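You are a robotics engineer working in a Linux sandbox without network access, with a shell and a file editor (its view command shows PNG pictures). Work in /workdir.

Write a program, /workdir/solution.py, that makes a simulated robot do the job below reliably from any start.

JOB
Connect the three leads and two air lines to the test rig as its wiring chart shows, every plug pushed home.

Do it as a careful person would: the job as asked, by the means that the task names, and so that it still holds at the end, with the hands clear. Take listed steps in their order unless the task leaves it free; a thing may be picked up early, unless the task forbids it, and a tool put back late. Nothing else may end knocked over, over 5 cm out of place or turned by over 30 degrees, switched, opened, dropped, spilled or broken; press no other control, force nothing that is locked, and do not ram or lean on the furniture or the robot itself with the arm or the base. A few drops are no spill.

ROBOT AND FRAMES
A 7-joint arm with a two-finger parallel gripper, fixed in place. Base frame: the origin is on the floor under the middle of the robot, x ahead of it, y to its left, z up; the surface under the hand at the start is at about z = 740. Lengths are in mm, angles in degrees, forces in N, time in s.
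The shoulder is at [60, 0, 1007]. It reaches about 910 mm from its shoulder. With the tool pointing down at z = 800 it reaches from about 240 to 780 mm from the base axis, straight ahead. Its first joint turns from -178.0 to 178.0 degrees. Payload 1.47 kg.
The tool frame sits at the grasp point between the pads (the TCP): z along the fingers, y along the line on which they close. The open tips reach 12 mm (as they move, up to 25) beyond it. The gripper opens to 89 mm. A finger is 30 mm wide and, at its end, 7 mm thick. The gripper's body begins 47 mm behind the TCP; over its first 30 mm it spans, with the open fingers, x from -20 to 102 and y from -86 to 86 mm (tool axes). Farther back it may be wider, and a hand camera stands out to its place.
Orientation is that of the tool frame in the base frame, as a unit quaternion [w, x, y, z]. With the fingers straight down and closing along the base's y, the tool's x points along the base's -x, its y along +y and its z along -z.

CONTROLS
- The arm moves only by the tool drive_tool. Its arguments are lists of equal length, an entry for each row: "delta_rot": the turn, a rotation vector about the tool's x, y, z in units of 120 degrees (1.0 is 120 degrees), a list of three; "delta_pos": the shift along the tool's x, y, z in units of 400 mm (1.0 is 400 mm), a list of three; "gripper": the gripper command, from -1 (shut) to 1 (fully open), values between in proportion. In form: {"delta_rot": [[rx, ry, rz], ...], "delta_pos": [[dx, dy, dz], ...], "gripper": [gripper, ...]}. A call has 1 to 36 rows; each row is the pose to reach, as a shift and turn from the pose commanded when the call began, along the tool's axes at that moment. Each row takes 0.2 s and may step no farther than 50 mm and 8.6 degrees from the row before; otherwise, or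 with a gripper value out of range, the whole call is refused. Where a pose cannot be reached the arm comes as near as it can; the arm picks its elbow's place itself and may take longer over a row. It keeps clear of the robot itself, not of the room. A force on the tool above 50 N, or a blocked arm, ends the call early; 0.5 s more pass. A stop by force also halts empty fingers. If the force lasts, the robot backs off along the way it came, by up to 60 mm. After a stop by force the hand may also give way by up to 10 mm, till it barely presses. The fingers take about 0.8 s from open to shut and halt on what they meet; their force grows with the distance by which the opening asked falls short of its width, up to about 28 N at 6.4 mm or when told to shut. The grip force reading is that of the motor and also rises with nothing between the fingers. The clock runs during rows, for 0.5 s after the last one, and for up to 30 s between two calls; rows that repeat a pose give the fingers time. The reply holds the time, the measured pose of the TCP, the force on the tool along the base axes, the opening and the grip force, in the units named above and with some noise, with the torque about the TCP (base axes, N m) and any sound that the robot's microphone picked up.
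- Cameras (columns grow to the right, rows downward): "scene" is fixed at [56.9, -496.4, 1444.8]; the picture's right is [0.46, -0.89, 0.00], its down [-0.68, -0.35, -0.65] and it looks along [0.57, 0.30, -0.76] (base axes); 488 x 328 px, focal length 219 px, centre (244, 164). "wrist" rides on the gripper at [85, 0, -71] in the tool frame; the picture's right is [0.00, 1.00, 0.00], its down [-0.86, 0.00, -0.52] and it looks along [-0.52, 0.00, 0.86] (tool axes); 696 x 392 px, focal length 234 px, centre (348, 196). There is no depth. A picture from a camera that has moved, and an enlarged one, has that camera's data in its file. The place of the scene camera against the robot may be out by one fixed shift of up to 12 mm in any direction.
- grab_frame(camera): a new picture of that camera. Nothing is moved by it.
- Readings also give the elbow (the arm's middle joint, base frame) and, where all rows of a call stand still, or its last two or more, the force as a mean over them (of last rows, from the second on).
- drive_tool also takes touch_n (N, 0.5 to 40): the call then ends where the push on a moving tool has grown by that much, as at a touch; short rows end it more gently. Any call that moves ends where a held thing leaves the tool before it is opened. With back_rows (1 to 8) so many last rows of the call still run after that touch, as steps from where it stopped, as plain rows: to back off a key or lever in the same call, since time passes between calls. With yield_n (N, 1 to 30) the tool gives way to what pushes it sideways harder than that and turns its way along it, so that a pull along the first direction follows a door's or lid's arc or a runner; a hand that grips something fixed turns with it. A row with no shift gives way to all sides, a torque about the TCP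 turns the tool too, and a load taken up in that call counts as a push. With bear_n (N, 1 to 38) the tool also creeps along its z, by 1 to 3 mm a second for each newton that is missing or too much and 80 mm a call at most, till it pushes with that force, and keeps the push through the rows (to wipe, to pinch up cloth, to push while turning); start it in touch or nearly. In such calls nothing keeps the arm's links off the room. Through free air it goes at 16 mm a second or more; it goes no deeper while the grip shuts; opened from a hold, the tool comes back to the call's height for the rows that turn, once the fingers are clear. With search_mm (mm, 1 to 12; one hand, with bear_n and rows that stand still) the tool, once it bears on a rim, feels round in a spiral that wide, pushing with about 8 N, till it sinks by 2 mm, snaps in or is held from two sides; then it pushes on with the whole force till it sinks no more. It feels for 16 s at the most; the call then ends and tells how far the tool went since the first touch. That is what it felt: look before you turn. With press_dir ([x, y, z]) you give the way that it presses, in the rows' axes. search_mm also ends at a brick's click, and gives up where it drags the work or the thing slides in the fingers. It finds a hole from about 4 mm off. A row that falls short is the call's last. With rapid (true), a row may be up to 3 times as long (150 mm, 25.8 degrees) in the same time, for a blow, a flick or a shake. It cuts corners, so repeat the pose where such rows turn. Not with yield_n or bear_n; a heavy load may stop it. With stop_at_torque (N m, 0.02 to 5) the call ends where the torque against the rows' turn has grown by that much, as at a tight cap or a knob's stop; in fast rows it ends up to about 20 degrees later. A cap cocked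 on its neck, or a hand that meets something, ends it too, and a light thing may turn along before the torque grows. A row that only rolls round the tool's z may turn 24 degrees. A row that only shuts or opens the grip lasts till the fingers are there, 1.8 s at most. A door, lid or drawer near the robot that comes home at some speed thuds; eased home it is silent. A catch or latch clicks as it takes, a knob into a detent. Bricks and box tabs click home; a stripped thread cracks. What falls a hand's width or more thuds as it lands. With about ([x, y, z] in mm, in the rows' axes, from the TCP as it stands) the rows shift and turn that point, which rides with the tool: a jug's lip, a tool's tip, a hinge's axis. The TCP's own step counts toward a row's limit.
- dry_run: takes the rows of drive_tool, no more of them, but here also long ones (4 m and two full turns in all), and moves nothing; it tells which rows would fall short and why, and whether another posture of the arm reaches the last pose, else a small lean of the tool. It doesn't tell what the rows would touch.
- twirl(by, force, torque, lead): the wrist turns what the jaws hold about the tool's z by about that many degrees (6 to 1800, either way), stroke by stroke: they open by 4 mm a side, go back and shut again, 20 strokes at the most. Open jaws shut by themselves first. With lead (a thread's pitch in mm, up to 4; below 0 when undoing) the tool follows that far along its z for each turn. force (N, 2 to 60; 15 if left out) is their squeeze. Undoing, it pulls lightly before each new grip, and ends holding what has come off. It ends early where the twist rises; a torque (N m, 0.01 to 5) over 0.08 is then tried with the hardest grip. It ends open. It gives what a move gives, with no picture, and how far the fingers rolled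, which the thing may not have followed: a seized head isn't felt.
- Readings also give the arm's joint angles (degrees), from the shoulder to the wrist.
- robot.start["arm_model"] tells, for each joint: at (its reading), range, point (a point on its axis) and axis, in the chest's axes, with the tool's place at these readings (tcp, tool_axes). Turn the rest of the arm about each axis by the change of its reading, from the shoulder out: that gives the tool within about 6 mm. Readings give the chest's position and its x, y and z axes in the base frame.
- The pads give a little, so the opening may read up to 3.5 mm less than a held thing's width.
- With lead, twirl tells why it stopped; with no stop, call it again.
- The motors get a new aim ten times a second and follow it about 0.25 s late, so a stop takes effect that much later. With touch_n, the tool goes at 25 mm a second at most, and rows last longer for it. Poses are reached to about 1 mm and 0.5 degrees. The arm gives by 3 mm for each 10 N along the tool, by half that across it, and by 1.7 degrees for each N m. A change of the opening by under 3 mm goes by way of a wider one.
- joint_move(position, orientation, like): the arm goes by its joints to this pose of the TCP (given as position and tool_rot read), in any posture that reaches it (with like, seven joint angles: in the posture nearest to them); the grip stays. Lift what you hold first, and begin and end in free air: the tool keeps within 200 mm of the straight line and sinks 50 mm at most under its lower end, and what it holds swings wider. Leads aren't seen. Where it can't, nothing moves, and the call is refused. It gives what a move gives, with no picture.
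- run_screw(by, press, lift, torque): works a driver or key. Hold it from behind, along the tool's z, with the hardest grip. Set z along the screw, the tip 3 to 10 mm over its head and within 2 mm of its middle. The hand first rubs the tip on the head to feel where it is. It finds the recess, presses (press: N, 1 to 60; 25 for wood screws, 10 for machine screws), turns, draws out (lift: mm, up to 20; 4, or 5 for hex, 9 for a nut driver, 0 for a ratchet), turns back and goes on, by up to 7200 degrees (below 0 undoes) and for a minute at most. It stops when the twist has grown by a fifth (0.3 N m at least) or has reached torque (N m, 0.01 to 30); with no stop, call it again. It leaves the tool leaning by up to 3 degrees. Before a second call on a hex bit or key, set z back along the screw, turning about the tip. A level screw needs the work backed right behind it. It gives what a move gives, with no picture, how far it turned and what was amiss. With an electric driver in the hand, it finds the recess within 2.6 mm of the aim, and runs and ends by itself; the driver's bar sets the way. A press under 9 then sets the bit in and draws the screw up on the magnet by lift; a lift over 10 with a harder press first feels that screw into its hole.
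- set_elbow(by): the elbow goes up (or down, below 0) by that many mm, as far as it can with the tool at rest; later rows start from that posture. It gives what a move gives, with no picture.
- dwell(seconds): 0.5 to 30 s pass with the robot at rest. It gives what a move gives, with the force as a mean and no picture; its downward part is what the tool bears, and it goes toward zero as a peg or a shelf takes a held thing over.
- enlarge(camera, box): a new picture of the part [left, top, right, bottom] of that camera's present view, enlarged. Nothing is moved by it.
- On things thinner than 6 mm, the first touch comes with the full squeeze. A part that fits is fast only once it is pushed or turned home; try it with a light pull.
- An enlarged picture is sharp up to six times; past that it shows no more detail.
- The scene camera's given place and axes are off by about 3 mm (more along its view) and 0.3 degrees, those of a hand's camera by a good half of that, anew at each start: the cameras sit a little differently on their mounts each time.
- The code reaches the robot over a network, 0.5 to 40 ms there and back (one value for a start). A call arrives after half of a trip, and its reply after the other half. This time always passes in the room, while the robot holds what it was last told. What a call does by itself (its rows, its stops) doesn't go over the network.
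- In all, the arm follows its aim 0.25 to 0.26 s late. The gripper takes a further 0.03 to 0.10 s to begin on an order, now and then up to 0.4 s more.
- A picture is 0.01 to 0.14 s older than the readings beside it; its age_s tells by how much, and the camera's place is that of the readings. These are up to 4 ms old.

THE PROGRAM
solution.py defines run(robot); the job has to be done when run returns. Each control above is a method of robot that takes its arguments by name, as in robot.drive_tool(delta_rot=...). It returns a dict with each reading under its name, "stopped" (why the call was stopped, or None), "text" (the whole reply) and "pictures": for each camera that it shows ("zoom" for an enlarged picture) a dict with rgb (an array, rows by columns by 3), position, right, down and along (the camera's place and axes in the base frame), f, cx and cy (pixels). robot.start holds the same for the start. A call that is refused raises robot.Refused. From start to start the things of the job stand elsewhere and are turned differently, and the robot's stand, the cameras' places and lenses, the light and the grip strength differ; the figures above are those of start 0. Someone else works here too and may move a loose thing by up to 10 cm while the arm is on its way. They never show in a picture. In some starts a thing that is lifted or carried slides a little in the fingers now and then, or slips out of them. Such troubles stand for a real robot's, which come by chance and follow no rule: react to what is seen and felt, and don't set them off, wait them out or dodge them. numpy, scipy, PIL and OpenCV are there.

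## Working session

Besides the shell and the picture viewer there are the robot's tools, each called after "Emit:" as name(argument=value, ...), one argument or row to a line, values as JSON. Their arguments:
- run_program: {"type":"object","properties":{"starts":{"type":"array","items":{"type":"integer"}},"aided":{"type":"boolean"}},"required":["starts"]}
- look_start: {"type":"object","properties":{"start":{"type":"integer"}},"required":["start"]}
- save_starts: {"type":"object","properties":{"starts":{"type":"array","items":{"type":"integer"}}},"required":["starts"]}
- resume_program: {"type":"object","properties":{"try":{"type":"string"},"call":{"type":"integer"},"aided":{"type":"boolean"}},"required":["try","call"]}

Start 0 reads:
t: 0.0
position: [363.1, -354.5, 1055.7]
tool_rot: [0.0, 0.0, 1.0, 0.0]
ft_force: [0.1, -1.5, 0.1]
ft_torque: [-0.01, 0.0, -0.01]
grip_width: 88.7
finger_force: 0.0
joint angles: [-48.8, -2.6, -0.6, 105.3, 0.0, 77.3, 130.5]
elbow: [84.9, -28.3, 1302.6]
chest position: [-0.1, -0.1, 1007.0]
chest axes: [[1.0, 0.0, 0.0], [0.0, 1.0, 0.0], [0.0, 0.0, 1.0]]
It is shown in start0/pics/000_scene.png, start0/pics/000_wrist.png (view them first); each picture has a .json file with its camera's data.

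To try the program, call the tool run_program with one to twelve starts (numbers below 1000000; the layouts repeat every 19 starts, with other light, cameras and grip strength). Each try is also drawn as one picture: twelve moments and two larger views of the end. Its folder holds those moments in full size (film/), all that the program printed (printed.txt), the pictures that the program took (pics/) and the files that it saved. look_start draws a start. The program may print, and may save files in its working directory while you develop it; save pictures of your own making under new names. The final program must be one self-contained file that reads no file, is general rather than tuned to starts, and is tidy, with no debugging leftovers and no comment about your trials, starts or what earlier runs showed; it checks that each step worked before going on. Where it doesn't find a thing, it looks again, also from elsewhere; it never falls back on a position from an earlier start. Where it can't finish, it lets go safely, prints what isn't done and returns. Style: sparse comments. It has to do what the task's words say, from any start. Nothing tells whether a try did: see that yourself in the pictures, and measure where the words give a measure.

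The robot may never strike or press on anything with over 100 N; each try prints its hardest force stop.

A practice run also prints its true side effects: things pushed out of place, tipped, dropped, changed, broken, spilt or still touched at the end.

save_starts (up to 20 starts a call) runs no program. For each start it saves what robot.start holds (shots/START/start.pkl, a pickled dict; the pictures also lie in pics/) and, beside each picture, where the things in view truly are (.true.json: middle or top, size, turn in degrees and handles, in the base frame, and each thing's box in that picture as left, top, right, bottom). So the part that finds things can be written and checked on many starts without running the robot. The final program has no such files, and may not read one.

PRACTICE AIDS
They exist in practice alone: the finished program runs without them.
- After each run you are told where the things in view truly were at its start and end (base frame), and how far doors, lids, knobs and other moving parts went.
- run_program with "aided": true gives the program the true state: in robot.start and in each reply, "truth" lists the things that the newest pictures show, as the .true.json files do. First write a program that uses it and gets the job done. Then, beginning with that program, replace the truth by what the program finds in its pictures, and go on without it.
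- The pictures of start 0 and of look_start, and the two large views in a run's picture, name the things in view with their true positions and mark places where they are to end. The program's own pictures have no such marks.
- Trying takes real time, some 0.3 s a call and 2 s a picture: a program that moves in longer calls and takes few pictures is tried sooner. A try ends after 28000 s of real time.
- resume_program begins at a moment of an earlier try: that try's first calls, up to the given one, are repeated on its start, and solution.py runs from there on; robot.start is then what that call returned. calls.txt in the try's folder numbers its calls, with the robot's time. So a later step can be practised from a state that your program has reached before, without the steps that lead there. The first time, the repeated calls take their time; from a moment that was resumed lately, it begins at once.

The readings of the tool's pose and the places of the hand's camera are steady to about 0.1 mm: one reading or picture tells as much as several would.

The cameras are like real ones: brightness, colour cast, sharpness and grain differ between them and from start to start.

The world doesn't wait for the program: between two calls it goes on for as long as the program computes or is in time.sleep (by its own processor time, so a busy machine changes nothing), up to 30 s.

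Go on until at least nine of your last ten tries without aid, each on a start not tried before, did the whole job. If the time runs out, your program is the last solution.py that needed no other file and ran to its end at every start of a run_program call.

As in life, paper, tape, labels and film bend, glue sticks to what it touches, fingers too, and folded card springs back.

```bash
cd /workdir; ls -laR . | head -50; cat start0/pics/*.json; nproc; free -g; python3 -c "import cv2, scipy, numpy; print(cv2.__version__, scipy.__version__, numpy.__version__)"
```

```text
.:
total 16
drwxr-xr-x  4 agent agent 4096 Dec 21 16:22 .
drwxr-xr-x 22 root  root  4096 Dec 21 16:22 ..
drwxr-xr-x  2 agent agent 4096 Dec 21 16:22 pics
drwxr-xr-x  3 agent agent 4096 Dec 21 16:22 start0

./pics:
total 8
drwxr-xr-x 2 agent agent 4096 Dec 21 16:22 .
drwxr-xr-x 4 agent agent 4096 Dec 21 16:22 ..

./start0:
total 12
drwxr-xr-x 3 agent agent 4096 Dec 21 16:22 .
drwxr-xr-x 4 agent agent 4096 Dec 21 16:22 ..
drwxr-xr-x 2 agent agent 4096 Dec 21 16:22 pics

./start0/pics:
total 556
drwxr-xr-x 2 agent agent   4096 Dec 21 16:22 .
drwxr-xr-x 3 agent agent   4096 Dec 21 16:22 ..
-rw-r--r-- 1 agent agent    196 Jan  1  1970 000_scene.json
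-rw-r--r-- 1 agent agent 211371 Jan  1  1970 000_scene.png
-rw-r--r-- 1 agent agent    194 Jan  1  1970 000_wrist.json
-rw-r--r-- 1 agent agent 337297 Jan  1  1970 000_wrist.png
{"position": [56.9, -496.4, 1444.8], "right": [0.4636, -0.8861, 0.0], "down": [-0.6758, -0.3536, -0.6467], "along": [0.5731, 0.2998, -0.7627], "f": 219.3, "cx": 244.0, "cy": 164.0, "age_s": 0.039}{"position": [277.3, -354.6, 1127.3], "right": [0.0001, 1.0, 0.0005], "down": [0.8561, -0.0003, 0.5168], "along": [0.5168, 0.0004, -0.8561], "f": 233.7, "cx": 348.0, "cy": 196.0, "age_s": 0.021}2
               total        used        free      shared  buff/cache   available
Mem:               3           0           3           0           0           3
Swap:              0           0           0
4.12.0 1.16.1 2.3.5
```

View /workdir/start0/pics/000_scene.png

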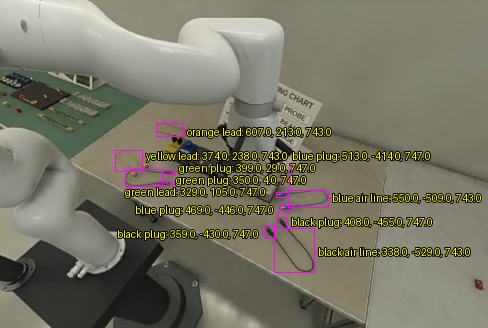

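View /workdir/start0/pics/000_wrist.png

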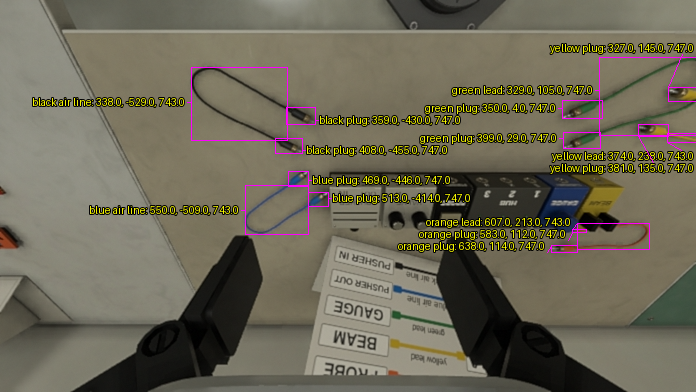

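Emit:
save_starts(
  starts=[0,1,2,3,4,5,6,7,8,9,10,11,12,13,14,15,16,17,18],
)

```text
shots/0: start.pkl, pics/000_scene.true.json, pics/000_wrist.true.json
shots/1: start.pkl, pics/000_scene.true.json, pics/000_wrist.true.json
shots/2: start.pkl, pics/000_scene.true.json, pics/000_wrist.true.json
shots/3: start.pkl, pics/000_scene.true.json, pics/000_wrist.true.json
shots/4: start.pkl, pics/000_scene.true.json, pics/000_wrist.true.json
shots/5: start.pkl, pics/000_scene.true.json, pics/000_wrist.true.json
shots/6: start.pkl, pics/000_scene.true.json, pics/000_wrist.true.json
shots/7: start.pkl, pics/000_scene.true.json, pics/000_wrist.true.json
shots/8: start.pkl, pics/000_scene.true.json, pics/000_wrist.true.json
shots/9: start.pkl, pics/000_scene.true.json, pics/000_wrist.true.json
shots/10: start.pkl, pics/000_scene.true.json, pics/000_wrist.true.json
shots/11: start.pkl, pics/000_scene.true.json, pics/000_wrist.true.json
shots/12: start.pkl, pics/000_scene.true.json, pics/000_wrist.true.json
shots/13: start.pkl, pics/000_scene.true.json, pics/000_wrist.true.json
shots/14: start.pkl, pics/000_scene.true.json, pics/000_wrist.true.json
shots/15: start.pkl, pics/000_scene.true.json, pics/000_wrist.true.json
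shots/16: start.pkl, pics/000_scene.true.json, pics/000_wrist.true.json
shots/17: start.pkl, pics/000_scene.true.json, pics/000_wrist.true.json
shots/18: start.pkl, pics/000_scene.true.json, pics/000_wrist.true.json
```

Emit:
look_start(
  start=1,
)

```text
t: 0.0
position: [380.5, -92.2, 1076.4]
tool_rot: [0.0, 0.0, 1.0, 0.0]
ft_force: [0.2, 0.7, 0.0]
ft_torque: [0.01, 0.0, 0.05]
grip_width: 89.0
finger_force: 0.1
joint angles: [-90.6, -51.8, 46.0, 122.6, 34.7, 97.2, 127.0]
elbow: [97.6, 205.9, 1217.5]
chest position: [0.1, -0.0, 1007.0]
chest axes: [[1.0, -0.0004, 0.0], [0.0004, 1.0, 0.0], [0.0, 0.0, 1.0]]
pictures: runs/002_start1/pics/000_scene.png, runs/002_start1/pics/000_wrist.png
```

```bash
cd /workdir; ls -R shots/0 runs; cat shots/0/pics/000_wrist.true.json; echo; cat shots/0/pics/000_scene.true.json; python3 -c "
import pickle
d=pickle.load(open('shots/0/start.pkl','rb'))
for k,v in d.items():
    if k=='pictures':
        for c,p in v.items(): print(c,{a:(b if a!='rgb' else b.shape) for a,b in p.items()})
    else: print(k,':',v)
"
```

```text
runs:
002_start1

runs/002_start1:
pics

runs/002_start1/pics:
000_scene.json
000_scene.png
000_wrist.json
000_wrist.png

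shots/0:
pics
start.pkl

shots/0/pics:
000_scene.json
000_scene.png
000_scene.true.json
000_wrist.json
000_wrist.png
000_wrist.true.json
{"time_s": 0.0, "things": [{"name": "green lead", "centre": [329.0, 105.0, 747.0], "corners": [[339.0, 25.0, 747.0], [388.0, 51.0, 747.0], [330.0, 163.0, 754.0], [284.0, 143.0, 745.0]], "top_z": 754.0, "box": [599, 57, 696, 135]}, {"name": "green plug", "centre": [350.0, 4.0, 747.0], "size": [14.0, 14.0, 52.0], "yaw": -153.0, "tilt": 90, "foot_top_z": [740.0, 754.0], "box": [562, 100, 602, 118]}, {"name": "green plug", "centre": [399.0, 29.0, 747.0], "size": [14.0, 14.0, 52.0], "yaw": -153.0, "tilt": 90, "foot_top_z": [740.0, 754.0], "box": [563, 132, 600, 148]}, {"name": "yellow lead", "centre": [374.0, 238.0, 743.0], "corners": [[386.0, 158.0, 747.0], [409.0, 285.0, 742.0], [366.0, 295.0, 742.0], [332.0, 169.0, 747.0]], "top_z": 747.0, "box": [667, 133, 696, 142]}, {"name": "yellow plug", "centre": [327.0, 145.0, 747.0], "size": [14.0, 14.0, 52.0], "yaw": 169.0, "tilt": 90, "foot_top_z": [740.0, 754.0], "box": [668, 87, 696, 101]}, {"name": "yellow plug", "centre": [381.0, 135.0, 747.0], "size": [14.0, 14.0, 52.0], "yaw": 169.0, "tilt": 90, "foot_top_z": [740.0, 754.0], "box": [638, 124, 668, 136]}, {"name": "orange lead", "centre": [607.0, 213.0, 743.0], "corners": [[582.0, 136.0, 747.0], [637.0, 138.0, 747.0], [631.0, 267.0, 742.0], [586.0, 266.0, 742.0]], "top_z": 747.0, "box": [577, 223, 649, 249]}, {"name": "orange plug", "centre": [583.0, 112.0, 747.0], "size": [14.0, 14.0, 52.0], "yaw": -178.0, "tilt": 90, "foot_top_z": [740.0, 754.0], "box": [572, 229, 586, 232]}, {"name": "orange plug", "centre": [638.0, 114.0, 747.0], "size": [14.0, 14.0, 52.0], "yaw": -178.0, "tilt": 90, "foot_top_z": [740.0, 754.0], "box": [551, 245, 577,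 252]}, {"name": "black air line", "centre": [338.0, -529.0, 743.0], "corners": [[327.0, -588.0, 742.0], [398.0, -475.0, 747.0], [349.0, -449.0, 747.0], [296.0, -569.0, 742.0]], "top_z": 747.0, "box": [191, 67, 287, 140]}, {"name": "black plug", "centre": [359.0, -430.0, 747.0], "size": [14.0, 14.0, 48.0], "yaw": -28.0, "tilt": 90, "foot_top_z": [740.0, 754.0], "box": [286, 107, 315, 124]}, {"name": "black plug", "centre": [408.0, -455.0, 747.0], "size": [14.0, 14.0, 48.0], "yaw": -27.0, "tilt": 90, "foot_top_z": [740.0, 754.0], "box": [275, 138, 302, 153]}, {"name": "blue air line", "centre": [550.0, -509.0, 743.0], "corners": [[575.0, -567.0, 742.0], [600.0, -546.0, 742.0], [526.0, -431.0, 747.0], [482.0, -464.0, 747.0]], "top_z": 747.0, "box": [245, 185, 308, 234]}, {"name": "blue plug", "centre": [469.0, -446.0, 747.0], "size": [14.0, 14.0, 48.0], "yaw": 37.0, "tilt": 90, "foot_top_z": [740.0, 754.0], "box": [288, 171, 308, 186]}, {"name": "blue plug", "centre": [513.0, -414.0, 747.0], "size": [14.0, 14.0, 48.0], "yaw": 37.0, "tilt": 90, "foot_top_z": [740.0, 754.0], "box": [308, 192, 328, 206]}]}
{"time_s": 0.0, "things": [{"name": "green lead", "centre": [329.0, 105.0, 747.0], "corners": [[339.0, 25.0, 747.0], [388.0, 51.0, 747.0], [330.0, 163.0, 754.0], [284.0, 143.0, 745.0]], "top_z": 754.0, "box": [125, 169, 162, 186]}, {"name": "green plug", "centre": [350.0, 4.0, 747.0], "size": [14.0, 14.0, 52.0], "yaw": -153.0, "tilt": 90, "foot_top_z": [740.0, 754.0], "box": [158, 181, 172, 185]}, {"name": "green plug", "centre": [399.0, 29.0, 747.0], "size": [14.0, 14.0, 52.0], "yaw": -153.0, "tilt": 90, "foot_top_z": [740.0, 754.0], "box": [162, 170, 175, 174]}, {"name": "yellow lead", "centre": [374.0, 238.0, 743.0], "corners": [[386.0, 158.0, 747.0], [409.0, 285.0, 742.0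], [366.0, 295.0, 742.0], [332.0, 169.0, 747.0]], "top_z": 747.0, "box": [115, 150, 142, 171]}, {"name": "yellow plug", "centre": [327.0, 145.0, 747.0], "size": [14.0, 14.0, 52.0], "yaw": 169.0, "tilt": 90, "foot_top_z": [740.0, 754.0]}, {"name": "yellow plug", "centre": [381.0, 135.0, 747.0], "size": [14.0, 14.0, 52.0], "yaw": 169.0, "tilt": 90, "foot_top_z": [740.0, 754.0]}, {"name": "orange lead", "centre": [607.0, 213.0, 743.0], "corners": [[582.0, 136.0, 747.0], [637.0, 138.0, 747.0], [631.0, 267.0, 742.0], [586.0, 266.0, 742.0]], "top_z": 747.0, "box": [156, 123, 183, 136]}, {"name": "orange plug", "centre": [583.0, 112.0, 747.0], "size": [14.0, 14.0, 52.0], "yaw": -178.0, "tilt": 90, "foot_top_z": [740.0, 754.0]}, {"name": "orange plug", "centre": [638.0, 114.0, 747.0], "size": [14.0, 14.0, 52.0], "yaw": -178.0, "tilt": 90, "foot_top_z": [740.0, 754.0]}, {"name": "black air line", "centre": [338.0, -529.0, 743.0], "corners": [[327.0, -588.0, 742.0], [398.0, -475.0, 747.0], [349.0, -449.0, 747.0], [296.0, -569.0, 742.0]], "top_z": 747.0, "box": [274, 228, 314, 272]}, {"name": "black plug", "centre": [359.0, -430.0, 747.0], "size": [14.0, 14.0, 48.0], "yaw": -28.0, "tilt": 90, "foot_top_z": [740.0, 754.0], "box": [265, 225, 275, 238]}, {"name": "black plug", "centre": [408.0, -455.0, 747.0], "size": [14.0, 14.0, 48.0], "yaw": -27.0, "tilt": 90, "foot_top_z": [740.0, 754.0], "box": [277, 217, 287, 228]}, {"name": "blue air line", "centre": [550.0, -509.0, 743.0], "corners": [[575.0, -567.0, 742.0], [600.0, -546.0, 742.0], [526.0, -431.0, 747.0], [482.0, -464.0, 747.0]], "top_z": 747.0, "box": [288, 190, 328, 207]}, {"name": "blue plug", "centre": [469.0, -446.0, 747.0], "size": [14.0, 14.0, 48.0], "yaw": 37.0, "tilt": 90, "foot_top_z": [740.0, 754.0], "box": [280, 205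, 293, 210]}, {"name": "blue plug", "centre": [513.0, -414.0, 747.0], "size": [14.0, 14.0, 48.0], "yaw": 37.0, "tilt": 90, "foot_top_z": [740.0, 754.0], "box": [276, 192, 288, 197]}]}stopped : None
text : t: 0.0
position: [363.1, -354.5, 1055.7]
tool_rot: [0.0, 0.0, 1.0, 0.0]
ft_force: [0.1, -1.5, 0.1]
ft_torque: [-0.01, 0.0, -0.01]
grip_width: 88.7
finger_force: 0.0
joint angles: [-48.8, -2.6, -0.6, 105.3, 0.0, 77.3, 130.5]
elbow: [84.9, -28.3, 1302.6]
chest position: [-0.1, -0.1, 1007.0]
chest axes: [[1.0, 0.0, 0.0], [0.0, 1.0, 0.0], [0.0, 0.0, 1.0]]
t : 0.0
position : [363.1, -354.5, 1055.7]
tool_rot : [0.0, 0.0, 1.0, 0.0]
ft_force : [0.1, -1.5, 0.1]
ft_torque : [-0.01, 0.0, -0.01]
grip_width : 88.7
finger_force : 0.0
joint angles : [-48.8, -2.6, -0.6, 105.3, 0.0, 77.3, 130.5]
elbow : [84.9, -28.3, 1302.6]
chest position : [-0.1, -0.1, 1007.0]
chest axes : [[1.0, 0.0, 0.0], [0.0, 1.0, 0.0], [0.0, 0.0, 1.0]]
scene {'position': array([  56.9, -496.4, 1444.8]), 'right': array([ 0.4636, -0.8861,  0.    ]), 'down': array([-0.6758, -0.3536, -0.6467]), 'along': array([ 0.5731,  0.2998, -0.7627]), 'f': 219.3, 'cx': 244.0, 'cy': 164.0, 'age_s': 0.039, 'rgb': (328, 488, 3)}
wrist {'position': array([ 277.3, -354.6, 1127.3]), 'right': array([1.e-04, 1.e+00, 5.e-04]), 'down': array([ 8.561e-01, -3.000e-04,  5.168e-01]), 'along': array([ 5.168e-01,  4.000e-04, -8.561e-01]), 'f': 233.7, 'cx': 348.0, 'cy': 196.0, 'age_s': 0.021, 'rgb': (392, 696, 3)}
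arm_model : {'at': [-48.84, -2.58, -0.63, 105.25, -0.03, 77.32, 130.53], 'range': [[-175.0, 175.0], [-116.0, 118.0], [-175.0, 175.0], [-3.0, 181.0], [-175.0, 175.0], [-95.0, 178.0], [-175.0, 175.0]], 'point': [[60.0, 0.0, 0.0], [60.0, 0.0, 0.0], [51.3, 9.9, 292.7], [85.4, -29.9, 295.1], [313.6, -296.9, 295.5], [313.6, -296.9, 295.5], [363.0, -354.6, 198.5]], 'axis': [[0.0, 0.0, 1.0], [0.7529, 0.6581, 0.0], [-0.0296, 0.0339, 0.999], [0.7601, 0.6498, 0.0005], [0.6341, -0.7415, -0.2194], [0.76, 0.6499, -0.0001], [0.0, -0.0001, -1.0]], 'slides': [False, False, False, False, False, False, False], 'tcp': [363.0, -354.6, 48.7], 'tool_axes': [[-1.0, -0.0001, 0.0], [-0.0001, 1.0, -0.0001], [0.0, -0.0001, -1.0]]}
```

View /workdir/runs/002_start1/pics/000_wrist.png

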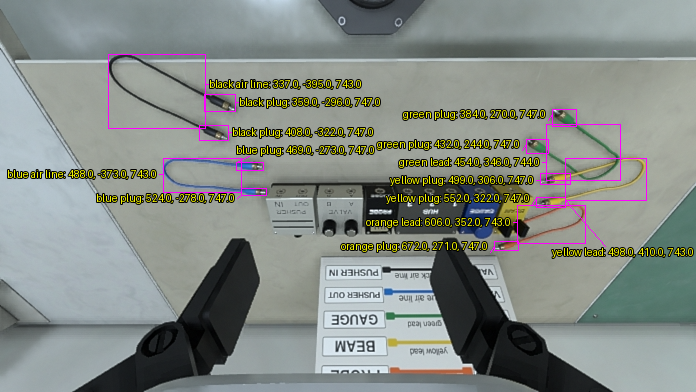

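```bash
cd /workdir; mkdir -p v; python3 -c "
from PIL import Image
for k in range(0,19,6):
    W=Image.new('RGB',(696*2,392*3))
    for i in range(6):
        if k+i<19:
            W.paste(Image.open(f'shots/{k+i}/pics/000_wrist.png').rotate(180),((i%2)*696,(i//2)*392))
    W.save(f'v/w{k}.png')
W=Image.new('RGB',(488*4,328*5))
for i in range(19):
    W.paste(Image.open(f'shots/{i}/pics/000_scene.png'),((i%4)*488,(i//4)*328))
W.save('v/s.png')
"
python3 -c "
import pickle
for i in range(19):
    d=pickle.load(open(f'/workdir/shots/{i}/start.pkl','rb'))
    print(i,d['position'],d['tool_rot'],d['joint angles'],d['chest position'],d['pictures']['scene']['position'],d['pictures']['scene']['f'],d['pictures']['wrist']['f'],d['pictures']['wrist']['position']-d['position'],d['pictures']['wrist']['along'])
"
```

```text
0 [363.1, -354.5, 1055.7] [0.0, 0.0, 1.0, 0.0] [-48.8, -2.6, -0.6, 105.3, 0.0, 77.3, 130.5] [-0.1, -0.1, 1007.0] [  56.9 -496.4 1444.8] 219.3 233.7 [-85.8  -0.1  71.6] [ 5.168e-01  4.000e-04 -8.561e-01]
1 [380.5, -92.2, 1076.4] [0.0, 0.0, 1.0, 0.0] [-90.6, -51.8, 46.0, 122.6, 34.7, 97.2, 127.0] [0.1, -0.0, 1007.0] [ 227.5  496.5 1445.2] 221.5 233.7 [-84.3   0.3  71.3] [ 5.175e-01 -2.000e-04 -8.557e-01]
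2 [418.9, -197.0, 1056.2] [0.0, 0.001, 1.0, 0.0] [-43.4, -14.0, 13.0, 116.5, 3.2, 77.1, 148.5] [-0.1, 0.0, 1007.0] [ 403.2  493.5 1444.5] 194.2 233.7 [-85.6  -0.3  71.5] [ 5.172e-01 -3.000e-04 -8.559e-01]
3 [424.6, 186.5, 1021.5] [0.0, 0.0, 1.0, 0.0] [71.4, -17.5, -39.1, 121.6, -11.5, 72.5, -142.9] [-0.1, -0.2, 1006.9] [  54.9  494.7 1444.4] 211.0 233.7 [-84.7   0.8  71.8] [ 0.5169 -0.     -0.856 ]
4 [448.4, -115.2, 1015.8] [0.0, 0.0, 1.0, 0.0] [-101.9, -46.7, 63.1, 120.3, 40.6, 86.5, 128.6] [0.0, -0.1, 1007.1] [  58.8  494.2 1288.2] 204.9 233.7 [-84.7  -0.7  71.7] [ 0.5169  0.     -0.856 ]
5 [459.0, -60.5, 1080.5] [0.0, 0.0, 1.0, 0.0] [-94.8, -43.7, 58.7, 110.7, 36.3, 94.6, 138.5] [0.0, -0.0, 1006.9] [ 406.5  494.2 1285.8] 163.5 233.7 [-84.1  -0.1  71.8] [ 5.165e-01  8.000e-04 -8.563e-01]
6 [461.0, 269.3, 1002.5] [0.0, 0.0, 1.0, 0.0] [28.6, 1.4, 5.4, 109.5, -0.1, 69.2, -146.0] [-0.1, -0.2, 1007.2] [  58.1 -496.5 1445.9] 233.5 233.7 [-84.4  -0.3  71.5] [ 0.518  -0.0017 -0.8554]
7 [301.7, 209.4, 979.1] [0.0, 0.0, 1.0, 0.0] [46.3, -30.3, -4.7, 142.9, -2.6, 67.4, -136.7] [0.1, -0.0, 1006.9] [ 401.8 -493.6 1284. ] 164.6 233.7 [-84.5   0.6  71.7] [ 5.176e-01 -1.000e-04 -8.556e-01]
8 [418.3, 197.5, 1056.8] [0.0, 0.0, 1.0, 0.0] [67.9, -16.8, -33.8, 116.3, -9.5, 78.0, -142.7] [-0.0, -0.0, 1007.1] [ 406.1 -495.1 1444.9] 194.7 233.7 [-84.4   0.5  71.8] [ 5.162e-01  3.000e-04 -8.564e-01]
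9 [288.3, -250.7, 993.7] [0.0, 0.0, 1.0, 0.0] [-47.1, -26.6, -0.5, 137.8, -0.2, 68.7, 132.5] [0.1, 0.1, 1006.9] [ 223.8  492.2 1285.7] 184.1 233.7 [-85.3   0.7  71.6] [ 0.5171  0.0009 -0.8559]
10 [426.5, 321.1, 1064.3] [0.0, 0.0, 1.0, 0.0] [39.3, 1.6, 2.0, 99.1, -0.1, 79.3, -138.7] [0.1, 0.0, 1007.1] [  58.9  496.9 1286.6] 206.8 233.7 [-85.8  -0.2  71.4] [ 5.166e-01 -2.000e-04 -8.563e-01]
11 [464.3, 39.2, 986.8] [0.0, 0.001, 1.0, 0.0] [85.9, -40.0, -65.0, 124.8, -36.6, 77.7, -143.7] [-0.1, 0.1, 1006.9] [ 221.6  493.6 1444. ] 222.9 233.7 [-84.8  -0.7  71.1] [ 5.169e-01 -7.000e-04 -8.560e-01]
12 [451.6, -146.3, 1076.3] [0.0, 0.0, 1.0, 0.0] [-46.6, -13.0, 23.0, 111.5, 5.1, 80.5, 155.1] [0.1, 0.0, 1006.9] [ 225.1  641.8 1286.8] 225.9 233.7 [-84.2   0.1  71.4] [ 5.163e-01 -8.000e-04 -8.564e-01]
13 [442.6, -136.0, 1018.5] [0.0, 0.0, 1.0, 0.0] [-104.2, -45.3, 63.0, 120.0, 39.4, 85.9, 126.5] [0.0, 0.2, 1006.9] [  59.7 -495.6 1288.6] 221.6 233.7 [-84.1  -0.1  71.8] [ 5.167e-01 -8.000e-04 -8.562e-01]
14 [463.5, 62.5, 1064.4] [0.0, 0.001, 1.0, 0.0] [87.9, -36.2, -59.1, 113.5, -30.5, 87.5, -144.0] [0.0, 0.0, 1006.9] [ 223.5 -492.5 1285.4] 190.7 233.7 [-85.1  -0.8  71.7] [ 5.173e-01  6.000e-04 -8.558e-01]
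15 [458.0, -67.6, 980.9] [0.0, 0.0, 1.0, 0.0] [-97.8, -52.9, 66.1, 124.5, 47.0, 85.7, 131.2] [0.1, 0.1, 1006.8] [ 220.5  491.3 1285.8] 216.0 233.7 [-84.3   0.9  71.6] [ 5.178e-01 -7.000e-04 -8.555e-01]
16 [458.5, -65.3, 1020.2] [0.0, 0.0, 1.0, 0.0] [-96.5, -49.6, 62.5, 119.7, 42.5, 89.1, 133.9] [-0.1, 0.2, 1007.0] [ 398.5  641.1 1286. ] 194.7 233.7 [-86.    0.   71.9] [ 5.17e-01  4.00e-04 -8.56e-01]
17 [302.5, 382.0, 1020.8] [0.0, 0.0, 1.0, 0.0] [57.6, -5.0, 0.0, 113.6, 0.0, 71.4, -122.4] [-0.1, -0.1, 1007.0] [ 403.6  643.2 1444.8] 198.6 233.7 [-84.6  -0.8  71.7] [ 0.5178 -0.     -0.8556]
18 [380.3, 263.7, 1084.7] [0.0, 0.0, 1.0, 0.0] [42.5, -12.3, -2.6, 110.7, -0.6, 81.7, -140.0] [-0.1, -0.1, 1006.9] [  56.3  645.3 1444.9] 240.1 233.7 [-84.7   0.9  71.8] [ 0.5176 -0.0011 -0.8556]
```

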